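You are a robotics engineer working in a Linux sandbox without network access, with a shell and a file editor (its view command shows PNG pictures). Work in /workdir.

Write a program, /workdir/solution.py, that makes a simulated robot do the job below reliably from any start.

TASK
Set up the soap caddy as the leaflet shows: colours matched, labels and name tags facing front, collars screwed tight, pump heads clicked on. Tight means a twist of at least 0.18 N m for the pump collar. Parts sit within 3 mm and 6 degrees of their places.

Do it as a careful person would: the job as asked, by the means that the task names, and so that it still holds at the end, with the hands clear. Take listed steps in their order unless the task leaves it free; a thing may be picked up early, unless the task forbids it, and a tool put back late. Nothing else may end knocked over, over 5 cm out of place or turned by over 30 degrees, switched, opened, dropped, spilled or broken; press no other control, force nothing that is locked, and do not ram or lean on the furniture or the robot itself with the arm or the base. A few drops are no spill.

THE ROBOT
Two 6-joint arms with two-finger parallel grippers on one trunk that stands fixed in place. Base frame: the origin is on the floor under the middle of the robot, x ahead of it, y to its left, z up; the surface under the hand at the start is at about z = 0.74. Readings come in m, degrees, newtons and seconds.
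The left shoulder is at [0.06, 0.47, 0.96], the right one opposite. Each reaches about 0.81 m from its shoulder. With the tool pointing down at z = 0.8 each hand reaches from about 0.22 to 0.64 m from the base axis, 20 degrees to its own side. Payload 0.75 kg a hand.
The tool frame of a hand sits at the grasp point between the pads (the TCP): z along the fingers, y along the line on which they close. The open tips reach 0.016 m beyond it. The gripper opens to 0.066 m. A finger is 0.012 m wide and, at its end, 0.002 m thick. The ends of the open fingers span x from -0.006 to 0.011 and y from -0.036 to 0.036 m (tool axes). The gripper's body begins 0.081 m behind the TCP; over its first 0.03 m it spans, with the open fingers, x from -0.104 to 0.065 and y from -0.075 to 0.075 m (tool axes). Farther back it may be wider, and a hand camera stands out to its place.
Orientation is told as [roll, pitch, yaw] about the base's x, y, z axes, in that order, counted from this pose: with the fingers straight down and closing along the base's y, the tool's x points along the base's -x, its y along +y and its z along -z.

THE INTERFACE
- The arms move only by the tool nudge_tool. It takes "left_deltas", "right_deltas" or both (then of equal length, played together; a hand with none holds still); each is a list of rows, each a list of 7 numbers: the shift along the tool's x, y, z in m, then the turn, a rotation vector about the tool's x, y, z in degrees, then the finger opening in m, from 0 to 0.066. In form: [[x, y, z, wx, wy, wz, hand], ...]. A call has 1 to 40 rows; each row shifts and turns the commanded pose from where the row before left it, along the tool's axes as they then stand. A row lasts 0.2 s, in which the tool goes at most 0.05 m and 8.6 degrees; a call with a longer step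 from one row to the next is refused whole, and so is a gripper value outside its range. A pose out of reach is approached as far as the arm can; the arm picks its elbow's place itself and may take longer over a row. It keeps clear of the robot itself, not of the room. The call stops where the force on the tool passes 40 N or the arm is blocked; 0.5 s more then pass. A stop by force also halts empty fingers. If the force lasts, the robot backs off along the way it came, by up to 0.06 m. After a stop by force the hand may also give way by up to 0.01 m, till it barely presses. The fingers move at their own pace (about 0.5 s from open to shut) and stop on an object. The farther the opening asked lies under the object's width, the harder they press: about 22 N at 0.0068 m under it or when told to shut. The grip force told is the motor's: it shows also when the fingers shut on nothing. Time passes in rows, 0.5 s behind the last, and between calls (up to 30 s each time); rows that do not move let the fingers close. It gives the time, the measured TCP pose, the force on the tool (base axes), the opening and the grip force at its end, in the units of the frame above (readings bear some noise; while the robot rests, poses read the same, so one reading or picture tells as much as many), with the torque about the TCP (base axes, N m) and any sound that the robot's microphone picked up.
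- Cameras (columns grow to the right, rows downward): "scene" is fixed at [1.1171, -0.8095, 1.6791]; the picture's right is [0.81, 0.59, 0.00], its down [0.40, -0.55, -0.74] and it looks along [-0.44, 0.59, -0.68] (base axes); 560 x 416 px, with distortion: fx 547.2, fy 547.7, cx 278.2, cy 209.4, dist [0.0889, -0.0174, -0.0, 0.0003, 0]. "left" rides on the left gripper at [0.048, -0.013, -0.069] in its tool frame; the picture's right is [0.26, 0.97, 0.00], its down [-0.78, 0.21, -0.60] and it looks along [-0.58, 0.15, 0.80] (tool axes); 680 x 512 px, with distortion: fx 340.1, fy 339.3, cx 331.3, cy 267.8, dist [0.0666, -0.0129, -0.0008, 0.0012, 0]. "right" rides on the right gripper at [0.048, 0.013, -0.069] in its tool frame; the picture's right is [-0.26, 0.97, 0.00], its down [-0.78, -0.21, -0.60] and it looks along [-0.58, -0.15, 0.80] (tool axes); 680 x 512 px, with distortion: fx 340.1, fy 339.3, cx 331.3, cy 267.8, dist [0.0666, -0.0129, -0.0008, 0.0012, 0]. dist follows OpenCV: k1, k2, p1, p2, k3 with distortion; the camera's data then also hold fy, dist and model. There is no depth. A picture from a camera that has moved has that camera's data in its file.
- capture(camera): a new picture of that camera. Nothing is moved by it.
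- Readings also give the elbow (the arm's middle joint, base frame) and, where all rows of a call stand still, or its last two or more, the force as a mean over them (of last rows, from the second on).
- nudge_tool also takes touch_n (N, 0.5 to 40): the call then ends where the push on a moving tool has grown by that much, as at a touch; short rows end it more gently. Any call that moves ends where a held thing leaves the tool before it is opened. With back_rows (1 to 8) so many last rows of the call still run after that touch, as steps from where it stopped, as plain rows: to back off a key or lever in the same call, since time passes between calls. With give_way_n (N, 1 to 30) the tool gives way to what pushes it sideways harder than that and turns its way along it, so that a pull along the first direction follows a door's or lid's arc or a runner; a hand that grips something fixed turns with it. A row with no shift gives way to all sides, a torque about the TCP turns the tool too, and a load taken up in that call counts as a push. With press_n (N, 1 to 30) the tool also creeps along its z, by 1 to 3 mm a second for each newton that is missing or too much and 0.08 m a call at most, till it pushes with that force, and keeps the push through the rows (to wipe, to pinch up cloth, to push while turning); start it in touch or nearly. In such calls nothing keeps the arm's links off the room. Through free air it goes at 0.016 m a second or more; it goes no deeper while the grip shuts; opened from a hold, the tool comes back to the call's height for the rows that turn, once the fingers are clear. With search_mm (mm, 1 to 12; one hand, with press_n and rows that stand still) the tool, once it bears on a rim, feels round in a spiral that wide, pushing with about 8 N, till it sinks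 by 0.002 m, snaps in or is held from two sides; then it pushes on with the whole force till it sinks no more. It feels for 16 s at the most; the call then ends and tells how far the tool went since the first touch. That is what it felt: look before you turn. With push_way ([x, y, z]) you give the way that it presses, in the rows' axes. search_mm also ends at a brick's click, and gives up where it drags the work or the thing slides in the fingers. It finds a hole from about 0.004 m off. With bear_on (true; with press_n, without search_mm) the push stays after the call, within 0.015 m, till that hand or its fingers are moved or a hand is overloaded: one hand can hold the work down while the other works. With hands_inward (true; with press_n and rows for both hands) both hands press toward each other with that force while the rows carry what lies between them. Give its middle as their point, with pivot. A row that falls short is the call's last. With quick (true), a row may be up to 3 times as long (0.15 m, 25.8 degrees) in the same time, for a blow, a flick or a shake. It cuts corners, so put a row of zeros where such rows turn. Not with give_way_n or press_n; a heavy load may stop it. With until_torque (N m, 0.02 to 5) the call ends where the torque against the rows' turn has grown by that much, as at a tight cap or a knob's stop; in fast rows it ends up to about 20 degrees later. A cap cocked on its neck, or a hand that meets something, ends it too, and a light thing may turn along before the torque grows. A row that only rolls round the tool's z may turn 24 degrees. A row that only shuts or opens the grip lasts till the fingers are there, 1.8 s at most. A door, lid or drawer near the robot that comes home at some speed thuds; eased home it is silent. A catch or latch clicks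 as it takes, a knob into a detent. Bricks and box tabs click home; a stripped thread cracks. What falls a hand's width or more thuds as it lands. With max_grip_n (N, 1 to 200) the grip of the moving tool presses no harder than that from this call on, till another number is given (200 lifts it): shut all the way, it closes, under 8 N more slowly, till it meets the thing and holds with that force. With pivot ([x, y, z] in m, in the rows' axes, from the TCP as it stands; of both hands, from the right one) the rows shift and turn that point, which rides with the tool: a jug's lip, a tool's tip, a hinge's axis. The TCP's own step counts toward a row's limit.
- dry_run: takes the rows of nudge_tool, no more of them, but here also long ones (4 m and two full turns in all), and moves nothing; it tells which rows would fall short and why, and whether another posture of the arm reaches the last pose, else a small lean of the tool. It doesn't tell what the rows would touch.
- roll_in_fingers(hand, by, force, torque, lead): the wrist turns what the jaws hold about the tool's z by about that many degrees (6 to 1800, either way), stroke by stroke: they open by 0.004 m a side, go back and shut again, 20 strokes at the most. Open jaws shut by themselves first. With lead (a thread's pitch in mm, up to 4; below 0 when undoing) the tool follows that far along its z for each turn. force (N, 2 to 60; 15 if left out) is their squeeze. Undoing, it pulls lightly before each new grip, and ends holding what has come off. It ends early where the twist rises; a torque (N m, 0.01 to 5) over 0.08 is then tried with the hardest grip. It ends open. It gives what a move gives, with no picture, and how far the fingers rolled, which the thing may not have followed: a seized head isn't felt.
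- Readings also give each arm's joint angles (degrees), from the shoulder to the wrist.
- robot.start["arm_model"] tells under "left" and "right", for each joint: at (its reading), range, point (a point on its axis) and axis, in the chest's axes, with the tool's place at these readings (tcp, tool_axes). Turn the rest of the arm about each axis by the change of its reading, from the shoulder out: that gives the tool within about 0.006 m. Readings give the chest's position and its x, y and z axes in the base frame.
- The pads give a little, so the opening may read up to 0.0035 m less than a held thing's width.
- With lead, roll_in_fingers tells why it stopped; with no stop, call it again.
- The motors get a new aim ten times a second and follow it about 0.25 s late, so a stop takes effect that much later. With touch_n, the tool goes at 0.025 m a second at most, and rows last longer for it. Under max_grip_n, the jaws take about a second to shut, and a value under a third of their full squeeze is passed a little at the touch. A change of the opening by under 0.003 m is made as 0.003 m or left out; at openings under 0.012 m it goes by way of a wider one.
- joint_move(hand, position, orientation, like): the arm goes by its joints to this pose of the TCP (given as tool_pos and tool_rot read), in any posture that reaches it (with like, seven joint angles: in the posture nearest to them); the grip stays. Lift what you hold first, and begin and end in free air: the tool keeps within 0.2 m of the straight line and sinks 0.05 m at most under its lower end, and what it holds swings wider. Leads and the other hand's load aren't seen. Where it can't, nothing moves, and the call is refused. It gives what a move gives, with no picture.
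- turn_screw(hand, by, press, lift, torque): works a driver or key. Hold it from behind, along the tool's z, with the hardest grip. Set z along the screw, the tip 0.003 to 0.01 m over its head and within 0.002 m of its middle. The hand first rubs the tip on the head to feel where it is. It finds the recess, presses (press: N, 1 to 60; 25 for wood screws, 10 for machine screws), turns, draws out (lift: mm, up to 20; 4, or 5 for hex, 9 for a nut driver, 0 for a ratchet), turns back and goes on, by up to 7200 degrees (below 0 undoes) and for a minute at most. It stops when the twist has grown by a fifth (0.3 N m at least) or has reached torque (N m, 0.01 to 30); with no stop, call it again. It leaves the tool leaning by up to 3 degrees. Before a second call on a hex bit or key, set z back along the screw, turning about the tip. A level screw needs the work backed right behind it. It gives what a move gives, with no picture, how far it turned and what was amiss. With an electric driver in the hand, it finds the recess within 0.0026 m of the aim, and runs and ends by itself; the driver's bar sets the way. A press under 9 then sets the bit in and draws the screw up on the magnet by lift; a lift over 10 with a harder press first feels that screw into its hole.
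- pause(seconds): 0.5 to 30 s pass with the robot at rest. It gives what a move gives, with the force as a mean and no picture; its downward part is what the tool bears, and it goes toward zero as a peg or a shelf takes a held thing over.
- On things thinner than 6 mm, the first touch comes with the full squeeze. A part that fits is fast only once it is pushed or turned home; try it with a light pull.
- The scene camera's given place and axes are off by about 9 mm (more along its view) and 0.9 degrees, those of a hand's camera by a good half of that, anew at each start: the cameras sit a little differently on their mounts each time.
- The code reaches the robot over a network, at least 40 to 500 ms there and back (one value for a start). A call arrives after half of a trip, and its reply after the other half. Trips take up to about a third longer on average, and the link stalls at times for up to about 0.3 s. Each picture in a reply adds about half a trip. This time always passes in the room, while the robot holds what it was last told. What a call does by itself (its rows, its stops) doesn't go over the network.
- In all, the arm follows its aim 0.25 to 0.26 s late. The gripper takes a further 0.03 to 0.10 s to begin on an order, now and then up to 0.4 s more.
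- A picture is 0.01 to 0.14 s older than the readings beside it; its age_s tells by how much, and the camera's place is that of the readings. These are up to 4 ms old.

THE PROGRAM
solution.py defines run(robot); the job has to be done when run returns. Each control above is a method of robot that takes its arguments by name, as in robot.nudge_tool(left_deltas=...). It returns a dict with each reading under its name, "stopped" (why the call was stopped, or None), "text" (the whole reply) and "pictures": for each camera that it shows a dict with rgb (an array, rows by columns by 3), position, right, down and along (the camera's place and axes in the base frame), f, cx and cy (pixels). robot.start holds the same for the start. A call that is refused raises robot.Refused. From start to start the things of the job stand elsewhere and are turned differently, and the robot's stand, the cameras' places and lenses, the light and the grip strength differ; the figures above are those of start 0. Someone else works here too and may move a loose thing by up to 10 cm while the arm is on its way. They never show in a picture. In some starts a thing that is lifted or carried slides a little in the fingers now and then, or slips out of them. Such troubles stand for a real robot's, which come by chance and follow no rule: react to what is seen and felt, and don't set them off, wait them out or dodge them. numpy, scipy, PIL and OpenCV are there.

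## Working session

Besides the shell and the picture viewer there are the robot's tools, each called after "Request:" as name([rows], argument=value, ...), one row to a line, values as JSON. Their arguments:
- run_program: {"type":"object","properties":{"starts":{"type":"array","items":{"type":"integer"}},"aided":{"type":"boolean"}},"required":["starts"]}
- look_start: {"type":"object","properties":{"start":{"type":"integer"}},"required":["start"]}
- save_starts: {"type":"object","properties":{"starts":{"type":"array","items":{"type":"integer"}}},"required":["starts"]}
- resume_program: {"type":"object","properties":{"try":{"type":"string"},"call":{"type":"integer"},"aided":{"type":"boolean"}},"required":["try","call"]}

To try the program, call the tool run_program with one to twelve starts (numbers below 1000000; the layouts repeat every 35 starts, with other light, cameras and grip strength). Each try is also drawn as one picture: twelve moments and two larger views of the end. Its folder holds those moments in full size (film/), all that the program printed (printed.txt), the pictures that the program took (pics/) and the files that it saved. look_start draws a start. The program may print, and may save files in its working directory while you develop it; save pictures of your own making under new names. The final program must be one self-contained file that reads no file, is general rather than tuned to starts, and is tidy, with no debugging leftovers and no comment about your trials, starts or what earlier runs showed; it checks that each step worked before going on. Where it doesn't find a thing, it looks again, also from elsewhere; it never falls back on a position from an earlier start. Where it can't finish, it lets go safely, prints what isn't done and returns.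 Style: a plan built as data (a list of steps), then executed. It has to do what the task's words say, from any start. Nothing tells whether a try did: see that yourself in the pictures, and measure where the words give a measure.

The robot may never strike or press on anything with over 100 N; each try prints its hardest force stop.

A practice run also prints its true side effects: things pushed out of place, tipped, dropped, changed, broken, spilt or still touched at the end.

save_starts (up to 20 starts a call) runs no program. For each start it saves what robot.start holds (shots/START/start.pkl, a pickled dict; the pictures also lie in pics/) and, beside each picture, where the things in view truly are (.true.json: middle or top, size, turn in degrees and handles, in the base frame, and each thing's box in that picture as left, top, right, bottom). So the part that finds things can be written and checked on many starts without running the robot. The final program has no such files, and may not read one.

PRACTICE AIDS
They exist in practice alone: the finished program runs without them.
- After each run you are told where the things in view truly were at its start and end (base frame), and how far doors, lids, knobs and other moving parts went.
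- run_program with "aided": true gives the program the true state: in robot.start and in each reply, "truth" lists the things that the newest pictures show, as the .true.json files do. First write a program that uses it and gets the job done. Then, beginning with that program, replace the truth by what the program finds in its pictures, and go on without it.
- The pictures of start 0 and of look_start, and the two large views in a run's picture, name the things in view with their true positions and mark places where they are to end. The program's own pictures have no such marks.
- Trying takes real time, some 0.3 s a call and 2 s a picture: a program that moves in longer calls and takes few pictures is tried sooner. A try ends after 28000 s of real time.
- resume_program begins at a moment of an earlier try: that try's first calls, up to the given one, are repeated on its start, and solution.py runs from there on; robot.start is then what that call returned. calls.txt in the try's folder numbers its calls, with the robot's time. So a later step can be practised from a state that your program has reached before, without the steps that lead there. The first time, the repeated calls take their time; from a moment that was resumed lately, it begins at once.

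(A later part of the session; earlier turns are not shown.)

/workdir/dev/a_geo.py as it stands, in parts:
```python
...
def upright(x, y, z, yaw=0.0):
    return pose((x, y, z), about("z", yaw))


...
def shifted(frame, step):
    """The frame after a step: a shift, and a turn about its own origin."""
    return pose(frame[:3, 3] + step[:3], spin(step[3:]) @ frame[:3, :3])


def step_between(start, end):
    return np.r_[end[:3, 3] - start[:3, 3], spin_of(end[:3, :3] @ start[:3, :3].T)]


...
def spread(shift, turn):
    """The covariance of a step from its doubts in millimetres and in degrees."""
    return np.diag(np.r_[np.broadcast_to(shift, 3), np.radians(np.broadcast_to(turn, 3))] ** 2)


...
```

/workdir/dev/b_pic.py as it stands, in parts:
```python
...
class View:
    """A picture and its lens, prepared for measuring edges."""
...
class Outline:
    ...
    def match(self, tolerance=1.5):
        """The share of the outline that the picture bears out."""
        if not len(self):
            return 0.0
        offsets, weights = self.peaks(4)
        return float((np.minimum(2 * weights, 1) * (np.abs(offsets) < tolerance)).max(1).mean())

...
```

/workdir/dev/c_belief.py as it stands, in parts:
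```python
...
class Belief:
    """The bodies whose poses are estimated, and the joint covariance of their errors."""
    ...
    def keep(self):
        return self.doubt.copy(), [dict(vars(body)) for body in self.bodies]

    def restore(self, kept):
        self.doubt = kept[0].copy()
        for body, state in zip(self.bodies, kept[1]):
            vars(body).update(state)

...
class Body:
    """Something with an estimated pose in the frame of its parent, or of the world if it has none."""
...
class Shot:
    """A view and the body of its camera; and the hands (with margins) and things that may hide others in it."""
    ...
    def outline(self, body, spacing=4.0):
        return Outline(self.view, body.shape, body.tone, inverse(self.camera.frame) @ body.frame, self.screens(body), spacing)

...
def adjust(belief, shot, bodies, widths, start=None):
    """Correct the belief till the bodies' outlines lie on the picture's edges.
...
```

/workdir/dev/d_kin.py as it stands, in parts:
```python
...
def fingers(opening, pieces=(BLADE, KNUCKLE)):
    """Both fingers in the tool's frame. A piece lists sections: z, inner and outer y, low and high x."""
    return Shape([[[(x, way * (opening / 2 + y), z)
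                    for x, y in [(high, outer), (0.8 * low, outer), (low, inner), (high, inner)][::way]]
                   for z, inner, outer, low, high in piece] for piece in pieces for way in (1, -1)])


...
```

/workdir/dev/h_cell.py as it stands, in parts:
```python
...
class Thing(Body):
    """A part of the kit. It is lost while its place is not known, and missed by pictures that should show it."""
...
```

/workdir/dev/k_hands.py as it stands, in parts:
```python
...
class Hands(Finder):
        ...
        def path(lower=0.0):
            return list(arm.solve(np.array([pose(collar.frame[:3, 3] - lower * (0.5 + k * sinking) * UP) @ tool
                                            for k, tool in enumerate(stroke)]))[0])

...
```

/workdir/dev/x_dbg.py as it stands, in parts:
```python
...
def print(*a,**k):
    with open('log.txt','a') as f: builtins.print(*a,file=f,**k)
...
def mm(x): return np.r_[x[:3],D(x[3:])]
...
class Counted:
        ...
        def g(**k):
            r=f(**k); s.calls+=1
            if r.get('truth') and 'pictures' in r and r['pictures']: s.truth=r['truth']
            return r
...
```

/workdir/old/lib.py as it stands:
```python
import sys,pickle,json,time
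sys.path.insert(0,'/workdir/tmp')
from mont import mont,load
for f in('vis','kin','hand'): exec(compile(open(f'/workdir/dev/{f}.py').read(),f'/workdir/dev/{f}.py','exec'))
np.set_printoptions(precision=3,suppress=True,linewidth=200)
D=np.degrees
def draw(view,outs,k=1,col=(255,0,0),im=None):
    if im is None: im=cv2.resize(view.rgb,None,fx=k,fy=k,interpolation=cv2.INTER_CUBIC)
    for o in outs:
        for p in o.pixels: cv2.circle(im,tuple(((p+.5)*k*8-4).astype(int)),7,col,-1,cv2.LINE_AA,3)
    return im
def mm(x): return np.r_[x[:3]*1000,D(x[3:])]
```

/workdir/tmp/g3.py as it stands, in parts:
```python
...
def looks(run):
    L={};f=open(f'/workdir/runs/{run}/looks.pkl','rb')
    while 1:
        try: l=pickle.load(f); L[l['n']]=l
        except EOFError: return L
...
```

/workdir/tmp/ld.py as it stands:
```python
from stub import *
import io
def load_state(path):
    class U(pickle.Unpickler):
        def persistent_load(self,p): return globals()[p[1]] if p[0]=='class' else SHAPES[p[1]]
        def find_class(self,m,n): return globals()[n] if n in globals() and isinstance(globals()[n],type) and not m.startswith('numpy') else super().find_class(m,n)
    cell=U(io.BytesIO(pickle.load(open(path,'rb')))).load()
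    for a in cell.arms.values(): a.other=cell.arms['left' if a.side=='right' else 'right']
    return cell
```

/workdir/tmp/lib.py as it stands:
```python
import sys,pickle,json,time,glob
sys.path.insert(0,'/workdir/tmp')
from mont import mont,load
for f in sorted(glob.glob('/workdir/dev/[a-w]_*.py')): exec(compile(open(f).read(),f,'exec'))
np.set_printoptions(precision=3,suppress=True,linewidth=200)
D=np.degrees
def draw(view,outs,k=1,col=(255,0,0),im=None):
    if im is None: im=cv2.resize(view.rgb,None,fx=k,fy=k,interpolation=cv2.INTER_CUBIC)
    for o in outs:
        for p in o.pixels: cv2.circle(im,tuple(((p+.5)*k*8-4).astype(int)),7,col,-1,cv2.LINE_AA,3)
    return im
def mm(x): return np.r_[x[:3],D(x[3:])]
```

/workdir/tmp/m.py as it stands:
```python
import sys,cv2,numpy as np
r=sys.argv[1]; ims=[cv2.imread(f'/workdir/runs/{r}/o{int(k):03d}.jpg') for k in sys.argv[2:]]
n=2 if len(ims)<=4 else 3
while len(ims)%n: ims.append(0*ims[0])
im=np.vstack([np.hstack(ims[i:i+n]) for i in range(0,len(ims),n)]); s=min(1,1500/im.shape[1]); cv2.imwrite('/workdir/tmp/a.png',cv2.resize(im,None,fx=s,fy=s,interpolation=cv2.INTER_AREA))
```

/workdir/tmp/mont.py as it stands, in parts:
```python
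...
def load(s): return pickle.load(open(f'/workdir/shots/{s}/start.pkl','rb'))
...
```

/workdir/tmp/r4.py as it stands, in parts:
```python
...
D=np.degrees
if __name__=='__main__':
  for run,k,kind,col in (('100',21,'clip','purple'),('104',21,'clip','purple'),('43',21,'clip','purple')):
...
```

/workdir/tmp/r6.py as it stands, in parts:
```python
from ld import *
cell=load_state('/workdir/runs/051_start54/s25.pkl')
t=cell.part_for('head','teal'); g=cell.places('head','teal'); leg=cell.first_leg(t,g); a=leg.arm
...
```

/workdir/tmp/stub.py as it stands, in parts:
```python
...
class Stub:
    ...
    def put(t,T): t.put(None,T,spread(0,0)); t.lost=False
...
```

View /workdir/tmp/a.png

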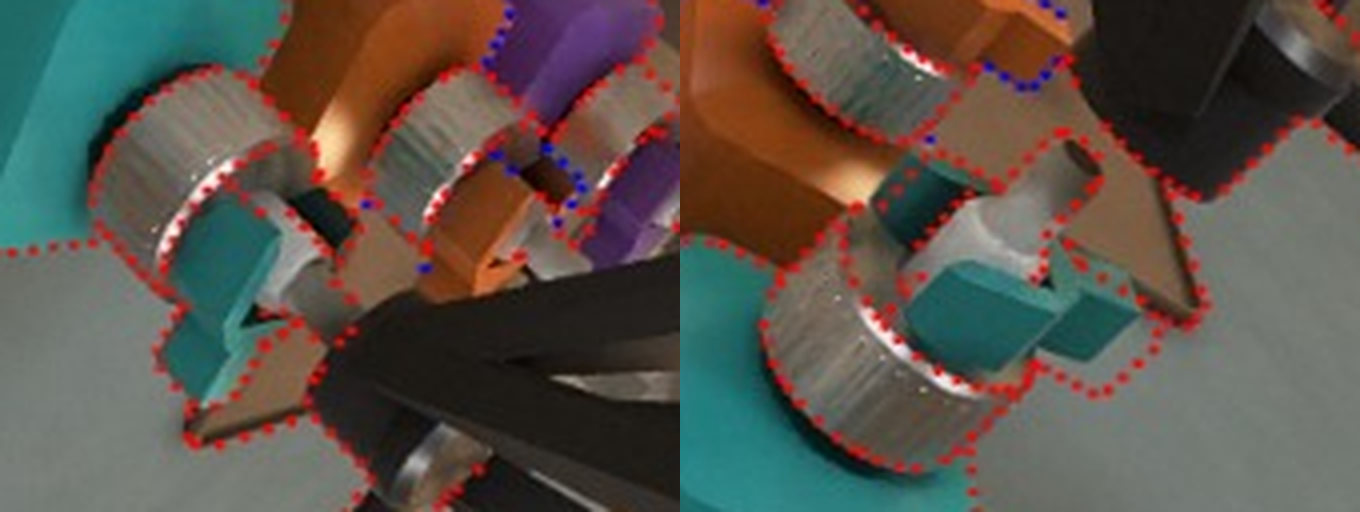

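```bash
cd /workdir; cat dev/b_pic.py | sed -n 1,75p; cat dev/c_belief.py | sed -n 75,231p; cat tmp/held.py | head -30
```

```text
# ---------------------------------------------------------------------- pictures

BRIGHT = np.array([1.0, 0.0, 0.0])


class View:
    """A picture and its lens, prepared for measuring edges."""

    def __init__(self, picture):
        self.rgb = np.ascontiguousarray(picture["rgb"])
        self.size = np.array(self.rgb.shape[1::-1])
        self.focal = np.array([picture["f"], picture.get("fy", picture["f"])])
        self.centre = np.array([picture["cx"], picture["cy"]])
        self.dist = np.array(picture.get("dist", np.zeros(5)), float)
        u, _, v = np.linalg.svd(np.array([picture["right"], picture["down"], picture["along"]]).T)
        self.stated = pose(1000 * np.array(picture["position"]), u @ v)
        log = np.log(cv2.GaussianBlur(self.rgb.astype(np.float32), (0, 0), 0.7) + 30)
        red, green, blue = log.transpose(2, 0, 1)
        self.tones = np.dstack([(red + green + blue) / 3, red - green, blue - green])
        self.slopes = {}

    def project(self, points):
        """Pixels of points given in the camera's frame."""
        flat = np.clip(points[..., :2] / np.maximum(points[..., 2:], 0.1), -1.4, 1.4)
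        x, y = flat[..., 0], flat[..., 1]
        k1, k2, p1, p2, k3 = self.dist
        r2 = x * x + y * y
        gain = 1 + r2 * (k1 + r2 * (k2 + r2 * k3))
        return self.centre + self.focal * np.stack([x * gain + 2 * p1 * x * y + p2 * (r2 + 2 * x * x),
                                                    y * gain + p1 * (r2 + 2 * y * y) + 2 * p2 * x * y], -1)

    def rays(self, pixels):
        """Directions of pixels in the camera's frame."""
        matrix = np.array([[self.focal[0], 0, self.centre[0]], [0, self.focal[1], self.centre[1]], [0, 0, 1]])
        flat = cv2.undistortPoints(np.array(pixels, float).reshape(-1, 1, 2), matrix, self.dist).reshape(-1, 2)
        return np.c_[flat, np.ones(len(flat))]

    def shows(self, pixels, border=3):
        return ((pixels > border) & (pixels < self.size - 1 - border)).all(-1)

    def slope(self, blur):
        """Gradients of the three tones along columns and rows, at a scale."""
        if blur not in self.slopes:
            soft = cv2.GaussianBlur(self.tones, (0, 0), blur)
            self.slopes[blur] = [cv2.Sobel(soft, cv2.CV_32F, *order) * blur / 8 for order in ((1, 0), (0, 1))]
        return self.slopes[blur]


def sample(image, pixels):
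    flat = pixels.reshape(-1, pixels.shape[-2], 2).astype(np.float32)
    return cv2.remap(image, flat[..., 0], flat[..., 1], cv2.INTER_LINEAR,
                     borderMode=cv2.BORDER_REPLICATE).reshape(pixels.shape[:-1] + (3,))


def unscreened(points, screens):
    """Which points, in the camera's frame, lie behind none of the screens: shapes with frames and margins."""
    clear = np.ones(len(points), bool)
    if len(points) and screens:
        rays, middles = unit(points), np.array([carry(frame, shape.middle) for shape, frame, _ in screens])
        aside = np.sqrt(np.maximum((middles ** 2).sum(1) - np.maximum((rays @ middles.T).max(0), 0) ** 2, 0))
        for (shape, frame, margin), distance in zip(screens, aside):
            if distance < shape.radius + 3 and clear.any():
                back = inverse(frame)
                clear[clear] = ~shape.hides(carry(back, points[clear]), back[:3, 3], margin)
    return clear


class Outline:
    """Points on the edges of a shape that a view shows, with each edge's normal in the picture."""

    def __init__(self, view, shape, tone, frame, screens=(), spacing=4.0, border=3):
        """tone: in what the shape stands out, or None; frame: the shape in the camera's frame;
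        screens: what may hide it."""
    def rows_against(self, other, point=None):
        """The same for the motion against another body or the world, in that body's axes."""
        point = self.frame[:3, 3] if point is None else point
        if other is None:
            return self.rows(point)
        return np.kron(np.eye(2), other.frame[:3, :3].T) @ (self.rows(point) - other.rows(point))

    def doubt_against(self, other):
        """How far, as a standard deviation, the body's outskirts may be off."""
        rows = self.rows_against(other, carry(self.frame, self.shape.middle))
        rows[3:] *= 0.6 * self.shape.radius
        return np.sqrt(np.abs(np.linalg.eigvalsh(rows @ self.belief.doubt @ rows.T)[-1]))

    def attach(self, parent):
        """Let the body ride on another from now on, where it is."""
        self.belief.rewrite(self.span, self.rows_against(parent), 0.0)
        self.parent, self.local = parent, inverse(parent.frame) @ self.frame if parent else self.frame

    def put(self, parent, local, doubt):
        """Forget what was known of the body and start again."""
        self.parent, self.local = parent, local
        self.belief.rewrite(self.span, np.zeros((6, len(self.belief.doubt))), doubt)

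    def loosen(self, doubt, centre=None):
        """The body may have moved about a point of its own: the doubt is in its parent's axes."""
        arm = np.eye(6) if centre is None else lever(carry(self.local, centre), self.local[:3, 3])
        self.belief.doubt[self.span, self.span] += arm @ doubt @ arm.T

    def rides_on(self, other):
        return self.parent is not None and (self.parent is other or self.parent.rides_on(other))


class Shot:
    """A view and the body of its camera; and the hands (with margins) and things that may hide others in it."""

    def __init__(self, view, camera, hands=(), things=()):
        self.view, self.camera, self.hands, self.things = view, camera, hands, things

    def frozen(self):
        """The same shot with its camera and the hands left where they are now, to use when the arms have moved."""
        belief = self.camera.belief
        camera = Body(belief, self.camera, np.eye(4), spread(0, 0))
        camera.attach(None)
        hands = [(Body(belief, camera, inverse(camera.frame) @ hand.frame, np.zeros((0, 0)), hand.shape), margin)
                 for hand, margin in self.hands]
        return Shot(self.view, camera, hands, self.things)

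    def screens(self, body):
        """The shapes that may hide a body, with their frames as the camera has them, and their margins."""
        back = inverse(self.camera.frame)
        others = [*self.hands, *[(thing, SCREEN_MARGINS.get(thing.kind, 0.4)) for thing in self.things if not thing.lost]]
        return [(other.shape, back @ other.frame, margin) for other, margin in others
                if other is not body and margin is not None]

    def may_show(self, body):
        middle = carry(inverse(self.camera.frame) @ body.frame, body.shape.middle)
        half_view = self.view.size / 2 / self.view.focal
        return (np.abs(middle[:2]) - 1.1 * half_view * middle[2] < 1.5 * body.shape.radius).all()

    def outline(self, body, spacing=4.0):
        return Outline(self.view, body.shape, body.tone, inverse(self.camera.frame) @ body.frame, self.screens(body), spacing)

    def whole_outline(self, body, frame, spacing=4.0):
        """The outline of a body at a pose, also where it is hidden or beyond the picture's border."""
        return Outline(self.view, body.shape, body.tone, inverse(self.camera.frame) @ frame, (), spacing, -1e4)

    def share_shown(self, body):
        return len(self.outline(body)) / max(len(self.whole_outline(body, body.frame)), 1)

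    def outlines(self, bodies, spacing):
        """The outlines that show, and how the belief's errors move their bodies before the camera."""
        found = [(self.outline(body, spacing=spacing), body) for body in bodies]
        return [(outline, body.rows_against(self.camera)) for outline, body in found if len(outline) >= 4]


def pixel_modes(belief, outlines):
    """The ways in which the belief lets outlines move, largest first: their sizes in pixels, and for one
    standard deviation of each the shifts of the pixels and the step of the belief."""
    rows = np.vstack([moves for _, moves in outlines])
    cross = belief.doubt @ rows.T
    values, vectors = np.linalg.eigh(rows @ cross)
    values, vectors = values[values > 1e-10], vectors[:, values > 1e-10]
    root = vectors * np.sqrt(values)
    shifts = [outline.flow @ root[6 * k:6 * k + 6] for k, (outline, _) in enumerate(outlines)]
    flat = np.vstack(shifts).reshape(-1, len(values))
    powers, modes = np.linalg.eigh(2 * flat.T @ flat / len(flat))
    modes = modes[:, ::-1]
    return (np.sqrt(np.abs(powers[::-1])), [shift @ modes for shift in shifts],
            cross @ (vectors / np.sqrt(values)) @ modes)


def search(belief, shot, bodies):
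    """Steps of the belief that lay the bodies' outlines on the picture, from a coarse grid: the best one,
    and if the grid is wide the next best peaks too. There are none if the doubt is too small to need them."""
    outlines = shot.outlines(bodies, 9.0 if len(bodies) > 1 else 5.0)
    sizes, shifts, steps = pixel_modes(belief, outlines) if outlines else (np.zeros(0), None, None)
    sizes = sizes[:3][sizes[:3] > 1.5]
    if not len(sizes):
        return []
    pitch = max(3.0, (np.prod(6 * sizes) / 8000) ** (1 / len(sizes)))
    axes = [np.arange(-int(3 * s / pitch), int(3 * s / pitch) + 1) * pitch / s for s in sizes]
    grid = np.stack(np.meshgrid(*axes), -1).reshape(-1, len(sizes))
    grid = grid[(grid ** 2).sum(1) < 11]
    score = sum(outline.scores(outline.pixels + np.einsum("nim,gm->gni", shift[..., :len(sizes)], grid),
                               2.0 if pitch < 5 else 3.0) for (outline, _), shift in zip(outlines, shifts))
    score, peaks = score * (1 - 0.015 * (grid ** 2).sum(1)), []
    while len(peaks) < min(len(grid) / 600, 8) and score.max() > -1:
        peaks.append(grid[score.argmax()])
        score[np.linalg.norm((grid - peaks[-1]) * sizes, axis=1) < 12] = -1
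    return [steps[:, :len(sizes)] @ peak for peak in peaks]


def adjust(belief, shot, bodies, widths, start=None):
    """Correct the belief till the bodies' outlines lie on the picture's edges.

    widths: how far off an edge may be, in pixels, round by round; start: a first step to begin from.
    """
    moved = np.zeros(len(belief.doubt)) if start is None else start
    belief.correct(moved)
    for width in widths:
        outlines = shot.outlines(bodies, 4.0 if width < 3 else 7.0)
        if not outlines:
            return
        peaks = [outline.peaks(int(2.5 * width + 2)) for outline, _ in outlines]
        rows = np.vstack([moves for _, moves in outlines])
        cross = belief.doubt @ rows.T
        prior, so_far = rows @ cross, rows @ moved
        step = np.zeros(len(rows))
        for _ in range(5):
            normals, pulls = [], []
            for (outline, _), (offsets, weights), own in zip(outlines, peaks, step.reshape(-1, 6)):
                miss = offsets - (outline.pull @ own)[:, None]
                share = weights * np.exp(-0.5 * (miss / width) ** 2)
                share /= (share.sum(1, keepdims=True) + 0.15) * 3 * width ** 2
                normals.append(outline.pull.T @ (outline.pull * share.sum(1)[:, None]))
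                pulls.append(outline.pull.T @ (share * offsets).sum(1))
            normal = block_diag(*normals)
            force = np.linalg.solve(np.eye(len(rows)) + normal @ prior, np.concatenate(pulls) + normal @ so_far)
            step = prior @ force - so_far
        belief.correct(cross @ force - moved)
        moved = cross @ force
    belief.doubt -= cross @ np.linalg.solve(2 * np.eye(len(rows)) + normal @ prior, normal @ cross.T)
    belief.doubt = (belief.doubt + belief.doubt.T) / 2


def settle(belief, shot, bodies):
    """Correct the belief by a picture of some bodies, from the start that ends best. Returns their matches."""
    kept, fits = belief.keep(), []
    for start in search(belief, shot, bodies) or [None]:
        belief.restore(kept)
        adjust(belief, shot, bodies, (2.5, 1.6, 1.2, 1) if start is None else (5, 3, 2, 1.4, 1), start)
        outlines = [shot.outline(body) for body in bodies]
        matches = [outline.match() for outline in outlines]
        fits.append((np.average(matches, weights=[len(each) + 1 for each in outlines]), matches, belief.keep()))
    _, matches, best = max(fits, key=lambda fit: fit[0])
    belief.restore(best)
    return dict(zip(bodies, matches))
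import re,glob,sys,numpy as np
n=0
for f in sorted(glob.glob(f'/workdir/runs/{sys.argv[1]}*/log.txt')):
    what='';last=None
    for l in open(f,errors='ignore'):
        if l.startswith('=='): what=' '.join(l.split()[1:9]); last=None
        if 'passed' in l: last=None
        m=re.match(r'\s+look (\d+) held \[(.*?)\] \[(.*?)\]',l)
        if m:
            n+=1; fits=np.array([float(x) for x in m[2].split(',')]); v=np.array(m[3].split(),float)
            if fits.argmax()>0 and fits.max()>fits[0]: print(f.split('/')[-2][4:],m[1],what[:48],fits,'d=',(v-(0 if last is None else last)).round(1))
            last=v
print(n)
```

```bash
cd /workdir/tmp; cat > lk.py <<'E'
from ld import *
import glob,os,json
from PIL import Image
def looks(run):
    out={}
    with open(f'/workdir/runs/{run}/looks.pkl','rb') as f:
        while True:
            try: L=pickle.load(f); out[L['n']]=L
            except EOFError: return out
def pic_of(run,L):
    o=cv2.imread(f"/workdir/runs/{run}/o{L['n']:03d}.jpg")[...,::-1].astype(float)
    fs=[f for f in glob.glob(f"/workdir/runs/{run}/pics/*_{L['side']}.png") if L['call']-2<=int(os.path.basename(f).split('_')[0])<L['call']+120]
    f=min(fs,key=lambda f:np.abs(np.array(Image.open(f))[::8,::8,:3]-o[::8,::8]).mean())
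    d=json.load(open(f[:-4]+'.json')); d['rgb']=np.array(Image.open(f))[...,:3]; return d
def scene(run,L):
    B=Belief(); cam=Body(B,None,np.eye(4),spread(0,0)); T=[]
    for k,c,F,m,h in L['things']:
        t=Thing(B,k,F,spread(0,0),c); T.append(t)
    tool=Body(B,None,L['tool'],spread(0,0),fingers(L['width']))
    return B,Shot(View(pic_of(run,L)),cam,[(tool,1.0)],T),T
if __name__=='__main__':
    run='051_start54'; LK=looks(run)
    for n in (292,297,298,301):
        B,sh,T=scene(run,LK[n]); g=lambda k:[t for t in T if t.kind==k and t.colour=='teal'][0]
        c,b=g('clip'),g('bottle'); seat=upright(0,0,123.8); k0=B.keep(); res=[]; rng=np.random.default_rng(0)
        for i in range(60):
            B.restore(k0); c.put(b,shifted(seat,np.r_[rng.normal(size=3)*[2,1,2],np.radians(rng.normal(size=3)*[5,10,10])]),spread(1,3))
            adjust(B,sh,[c],(4,3,2,1.4,1)); res.append((sh.outline(c).match(),mm(step_between(seat,c.local)).round(1)))
        for r in sorted(res,key=lambda r:-r[0])[:3]: print(n,round(r[0],2),r[1])
E
grep -n "def mm" stub.py || echo "def mm(x): return np.r_[x[:3],np.degrees(x[3:])]" >> stub.py; python3 lk.py
```

```text
292 1.0 [ 2.9  2.2 -1.7  9.3 -4.9 -2.4]
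292 0.97 [ 3.   1.3 -0.9 -4.4 -1.4 -0.6]
292 0.94 [ 1.9 -0.1 -0.  -1.   0.1 -0.1]
297 1.0 [ 0.8 -0.9 -1.2 -1.8 -0.2 12. ]
297 0.99 [ 0.7 -0.9 -1.  -2.2 -0.4 12.3]
297 0.99 [ 0.8 -0.9 -1.2 -2.1 -0.  12. ]
298 0.94 [ 1.1  1.7 -1.  -3.8 -1.4 10.9]
298 0.94 [ 0.6  1.5 -0.6 -2.9  0.7 12.3]
298 0.94 [ 1.   2.5 -1.5  2.8 -1.2 11.4]
301 0.97 [ 1.7 -2.2 -1.  -3.1  1.  13.3]
301 0.95 [ 1.7 -2.4 -0.4 -5.4  0.4 14. ]
301 0.94 [ 1.8 -2.1 -0.7 -0.8  3.1 12.9]
```

```bash
cd /workdir/runs; grep -aE -B1 "^ +(click|clicked) " 04[5-9]*/log.txt 050*/log.txt | sed -E 's/\[ +/[/g; s/  +/ /g; s/log.txt.//; s/M=.*//' | grep -av "look\|^--" | cut -c1-130 | head -60
```

```text
050_start40/ click 4 [-0.23 0.82 -0.33 0. 0.36 0.37] t=1541.8 F=[1.6 2.4 2.1] 
050_start40/ click 8 [0.22 0.94 -0.1 -0.04 0.19 0.44] t=1542.8 F=[3.6 3.4 6.5] 
050_start40/ click 12 [0.72 1.35 0.01 0.05 0.21 0.37] t=1543.8 F=[5. 5.7 12.5] 
050_start40/ click 16 [1.57 1.78 0.23 0.21 0.05 0.19] t=1544.9 F=[1.5 0.2 15.1] 
050_start40/ click 20 [2.26 2.39 0.15 0.38 -0.07 0.2 ] t=1545.9 F=[3.2 5.7 19.8] 
050_start40/ click 24 [2.48 2.71 0.47 0.42 -0.12 0.21] t=1546.9 F=[3.6 2.5 26.3] 
050_start40/ click 27 [2.7 2.92 0.48 0.48 -0.19 0.22] t=1548.0 F=[6.8 6.5 29.6] 
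050_start40/ clicked False [-0.52 0.06 138.51 0.07 -0.11 -0.89]
050_start40/ click 4 [-1.5 -0.71 1.61 -0.25 0.07 0.05] t=1564.5 F=[0.9 1.2 11.4] 
050_start40/ click 8 [-1.4 -0.39 1.8 -0.26 0.14 0.04] t=1565.5 F=[-0.4 1.1 15.6] 
050_start40/ click 12 [-1.15 -0.07 2.09 -0.02 0.26 -0.09] t=1566.6 F=[-0.8 0.7 20.3] 
050_start40/ click 16 [-0.95 -0.05 2.19 0.02 0.22 -0.14] t=1567.6 F=[1.7 2.3 27. ] 
050_start40/ click 20 [-0.95 0.01 2.6 -0.07 0.19 -0.13] t=1568.6 F=[4.9 5. 35.6] 
050_start40/ click 4 [-0.62 -1.2 1.22 -0.33 0.17 -0.12] t=1585.0 F=[1.1 0.5 12.6] 
050_start40/ click 8 [-0.12 -0.34 1.89 -0.18 0.18 -0.08] t=1586.0 F=[0.9 1. 18.8] 
050_start40/ click 12 [0.23 0.94 2.33 0.06 -0.03 0.03] t=1587.0 F=[-3.7 -5.5 20.4] 
050_start40/ click 16 [0.31 0.82 2.44 0.07 -0.04 0.03] t=1588.1 F=[-0.3 -1. 26.9] 
050_start40/ click 20 [0.54 1.05 2.76 0.11 -0.1 0.03] t=1589.1 F=[-1.8 -1.6 29.8] 
050_start40/ click 24 [0.64 1.17 2.85 0.19 -0.09 -0.02] t=1590.2 F=[-2. -2.6 33.6] 
050_start40/ click 4 [-0.1 0.07 1.31 -0.04 -0.03 0.09] t=1604.1 F=[-2.1 -1.5 8.2] 
050_start40/ click 8 [0.29 0.17 1.68 -0. 0.1 -0.01] t=1605.1 F=[2.3 3.4 16.7] 
050_start40/ click 12 [0.5 0.25 1.86 -0. 0.11 -0.07] t=1606.1 F=[-1. -0.1 19.7] 
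050_start40/ click 16 [0.76 0.37 1.95 0.17 0.22 -0.15] t=1607.1 F=[1.9 1. 25.2] 
050_start40/ click 20 [0.96 0.4 2.24 0.23 0.27 -0.04] t=1608.2 F=[2. 1.3 30.9] 
050_start40/ click 24 [1.14 0.72 2.63 0.38 0.28 -0.09] t=1609.2 F=[1.7 1.9 36.2] 
050_start54/ click 4 [-0.57 -0.5 -1.23 -0.46 -0. -0.03] t=1822.6 F=[2.7 0.4 12.5] 
050_start54/ click 8 [0.18 0.09 -0.59 -0.2 -0.13 -0.06] t=1823.5 F=[1.6 2.5 14.9] 
050_start54/ click 12 [0.53 0.81 -0.28 -0.13 -0.29 -0.13] t=1824.3 F=[1.1 1.9 17.4] 
050_start54/ click 16 [0.88 1.22 0.03 -0.11 -0.45 -0.19] t=1825.1 F=[0.1 -0.1 23.9] 
050_start54/ click 20 [1.07 1.54 0.27 0.01 -0.49 -0.22] t=1826.0 F=[5.1 4.3 30.9] 
050_start54/ click 24 [1.19 1.85 0.45 0.01 -0.55 -0.13] t=1826.8 F=[2.7 1.6 38.2] 
050_start54/ click 4 [0.54 -0.89 -0.9 -0.14 -0.24 -0.22] t=1840.5 F=[-4.7 -4.5 9.7] 
050_start54/ click 8 [0.27 -0.96 -0.6 -0.18 -0.19 -0.2 ] t=1841.3 F=[-3.8 -3.4 18.6] 
050_start54/ click 12 [1.03 -0.25 -0.16 0.01 -0.45 -0.32] t=1842.2 F=[-1.4 -0.8 18.9] 
050_start54/ click 16 [1.18 0.08 0.05 0.03 -0.54 -0.43] t=1843.0 F=[0.5 1.1 25.2] 
050_start54/ click 20 [1.08 0.28 0.35 0.03 -0.51 -0.45] t=1843.8 F=[1. 0.3 32.5] 
050_start54/ click 24 [1.19 0.49 0.45 -0. -0.64 -0.41] t=1844.7 F=[4.4 3. 37.3] 
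050_start54/ click 4 [0.23 0.2 -1.19 -0.14 -0.03 -0.02] t=1857.5 F=[6.2 4.8 4.7] 
050_start54/ click 8 [0.6 0.63 -1.18 -0.03 -0.05 -0.13] t=1858.3 F=[3.4 2.4 9.1] 
050_start54/ click 12 [2.25 1.65 -0.94 0.08 -0.32 -0.14] t=1859.2 F=[6.6 5. 11.9] 
050_start54/ click 16 [2.75 2.84 -0.69 0.39 -0.4 -0.06] t=1860.0 F=[1.6 0.9 15.6] 
050_start54/ click 20 [3.31 3.59 -0.36 0.54 -0.55 -0.14] t=1860.8 F=[1.4 0.1 21. ] 
050_start54/ click 24 [3.3 3.68 -0.26 0.54 -0.55 -0.18] t=1861.7 F=[4. 2.8 25.1] 
050_start54/ click 27 [3.2 3.92 -0.04 0.65 -0.48 -0.23] t=1862.5 F=[5.1 2.9 31.2] 
050_start54/ clicked False [-0.34 0.21 136.74 -0.51 -0.63 0.41]
050_start54/ click 4 [-1.25 -0.13 -1.27 -0.54 0.08 -0.16] t=1977.7 F=[0.8 -0.3 14. ] 
050_start54/ click 8 [-1.02 0.87 -0.52 -0.27 -0.02 -0.07] t=1978.6 F=[-2.7 -1.6 15.2] 
050_start54/ click 12 [-0.72 1.17 -0.31 -0.19 -0.13 -0.1 ] t=1979.4 F=[-0.5 0.1 20.3] 
050_start54/ click 16 [-0.94 1.35 0.19 -0.24 -0.1 0.04] t=1980.2 F=[4.6 3.3 29.4] 
050_start54/ click 20 [-0.6 1.88 0.3 -0.22 -0.3 0.01] t=1981.0 F=[1.8 1.4 29.8] 
050_start54/ click 4 [-0.11 0.29 -1.43 -0.2 -0.14 0.09] t=1995.0 F=[0.5 -0.2 9.1] 
050_start54/ click 8 [0.22 0.83 -0.63 -0.13 -0.18 0.01] t=1995.8 F=[0.6 0. 16.7] 
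050_start54/ click 12 [0.29 1.25 -0.2 -0.01 -0.12 -0.03] t=1996.6 F=[2.6 2.4 21.9] 
050_start54/ click 16 [0.39 1.93 0.21 -0. -0.24 -0.01] t=1997.4 F=[2.2 1.7 24.7] 
050_start54/ click 20 [0.8 2.42 0.52 0.02 -0.44 0.05] t=1998.3 F=[1.8 1.1 33.6] 
050_start54/ click 24 [0.69 2.54 0.33 0.05 -0.4 0.06] t=1999.1 F=[6.4 4.8 38.3] 
050_start54/ click 4 [0.11 -0.11 -1.08 -0.09 0.09 0.16] t=2010.0 F=[1.4 1.2 8.8] 
050_start54/ click 8 [0.1 0.35 -0.48 -0.19 -0.13 0.22] t=2010.8 F=[-0.3 -0.4 14.2] 
050_start54/ click 12 [0.99 1. -0.27 -0.12 -0.49 0.19] t=2011.7 F=[-2.9 -1.6 17.8] 
050_start54/ click 16 [1.13 1.32 0.03 -0.04 -0.59 0.12] t=2012.5 F=[-0.1 -0.6 23.5] 
```

```bash
cd /workdir/tmp; python3 m.py 051_start57 181 182 183 184
```

```text
(no output)
```

View /workdir/tmp/a.png

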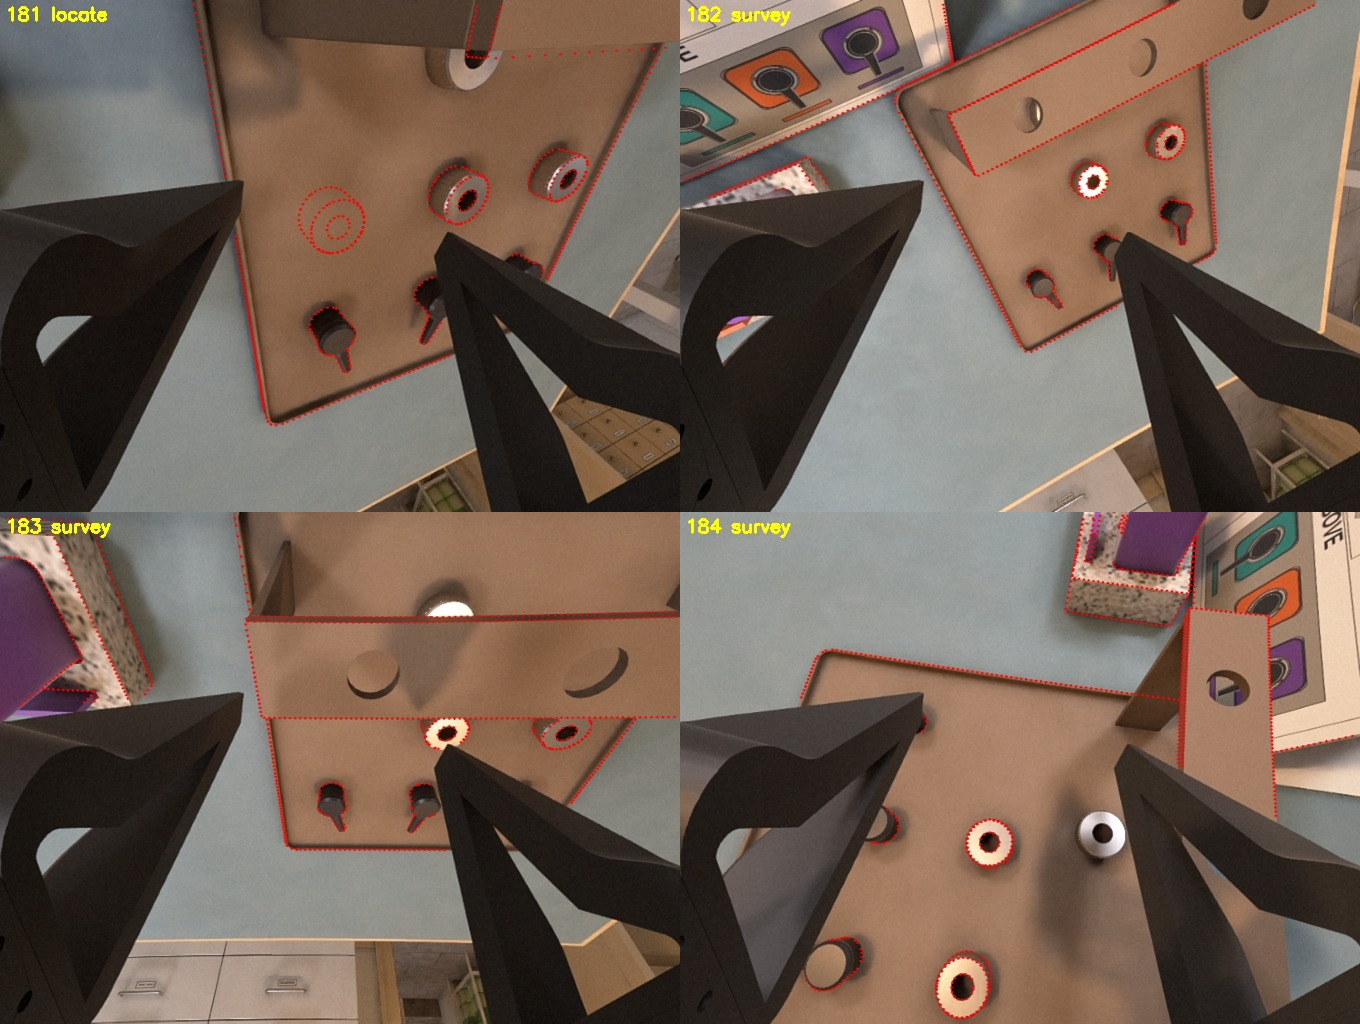

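```bash
cd /workdir/tmp; cat > mv.py <<'E'
from ld import *
import glob,re,os
for d in sorted(glob.glob('/workdir/runs/0[45][0189]_start*')):
    if not os.path.exists(d+'/log.txt'): continue
    L=open(d+'/log.txt',errors='ignore').read().split('\n'); step=0
    for i,l in enumerate(L):
        if l.startswith('STEP'): step=int(l.split()[1])
        m=re.match(r'   review (.*)',l)
        if m and m[1]!='caddy':
            hits=[]
            for x in L[i+1:i+400]:
                if x.startswith(('==','STEP','TROUBLE','   review')): break
                h=re.match(r'\s+hit (.*?) ([\d.]+) ([\d.]+) \[(.*)\] (-?\d+)',x)
                if h: hits.append((float(h[3]),h[4],h[5]))
            if hits and max(hits)[0]>.6: print(d[-12:],step,m[1],max(hits))
E
python3 mv.py
```

```text
/048_start52 22 orange clip (0.89, ' 130.32 -203.48    4.01', '0')
/048_start52 29 purple clip (0.93, '38.26 95.47 -0.  ', '-26')
/049_start52 22 orange clip (0.9, ' 131.26 -203.19    4.  ', '-5')
/050_start54 25 head (0.93, ' 32.04 193.48   4.01', '84')
/050_start66 3 teal bottle (0.8, ' -42.04 -292.87    3.98', '7')
051_start103 21 purple clip (0.85, '  82.65 -177.75    4.  ', '-107')
051_start104 5 collar (0.88, ' 34.49 205.2    4.  ', '0')
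/051_start40 27 head (0.89, ' 35.57 345.69   4.  ', '56')
/051_start57 15 collar (0.84, '-39.02 271.43   4.  ', '0')
/051_start82 21 purple clip (0.91, '  82.42 -274.21    4.01', '0')
/051_start92 22 orange clip (0.85, ' 128.34 -188.2     4.01', '-13')
```

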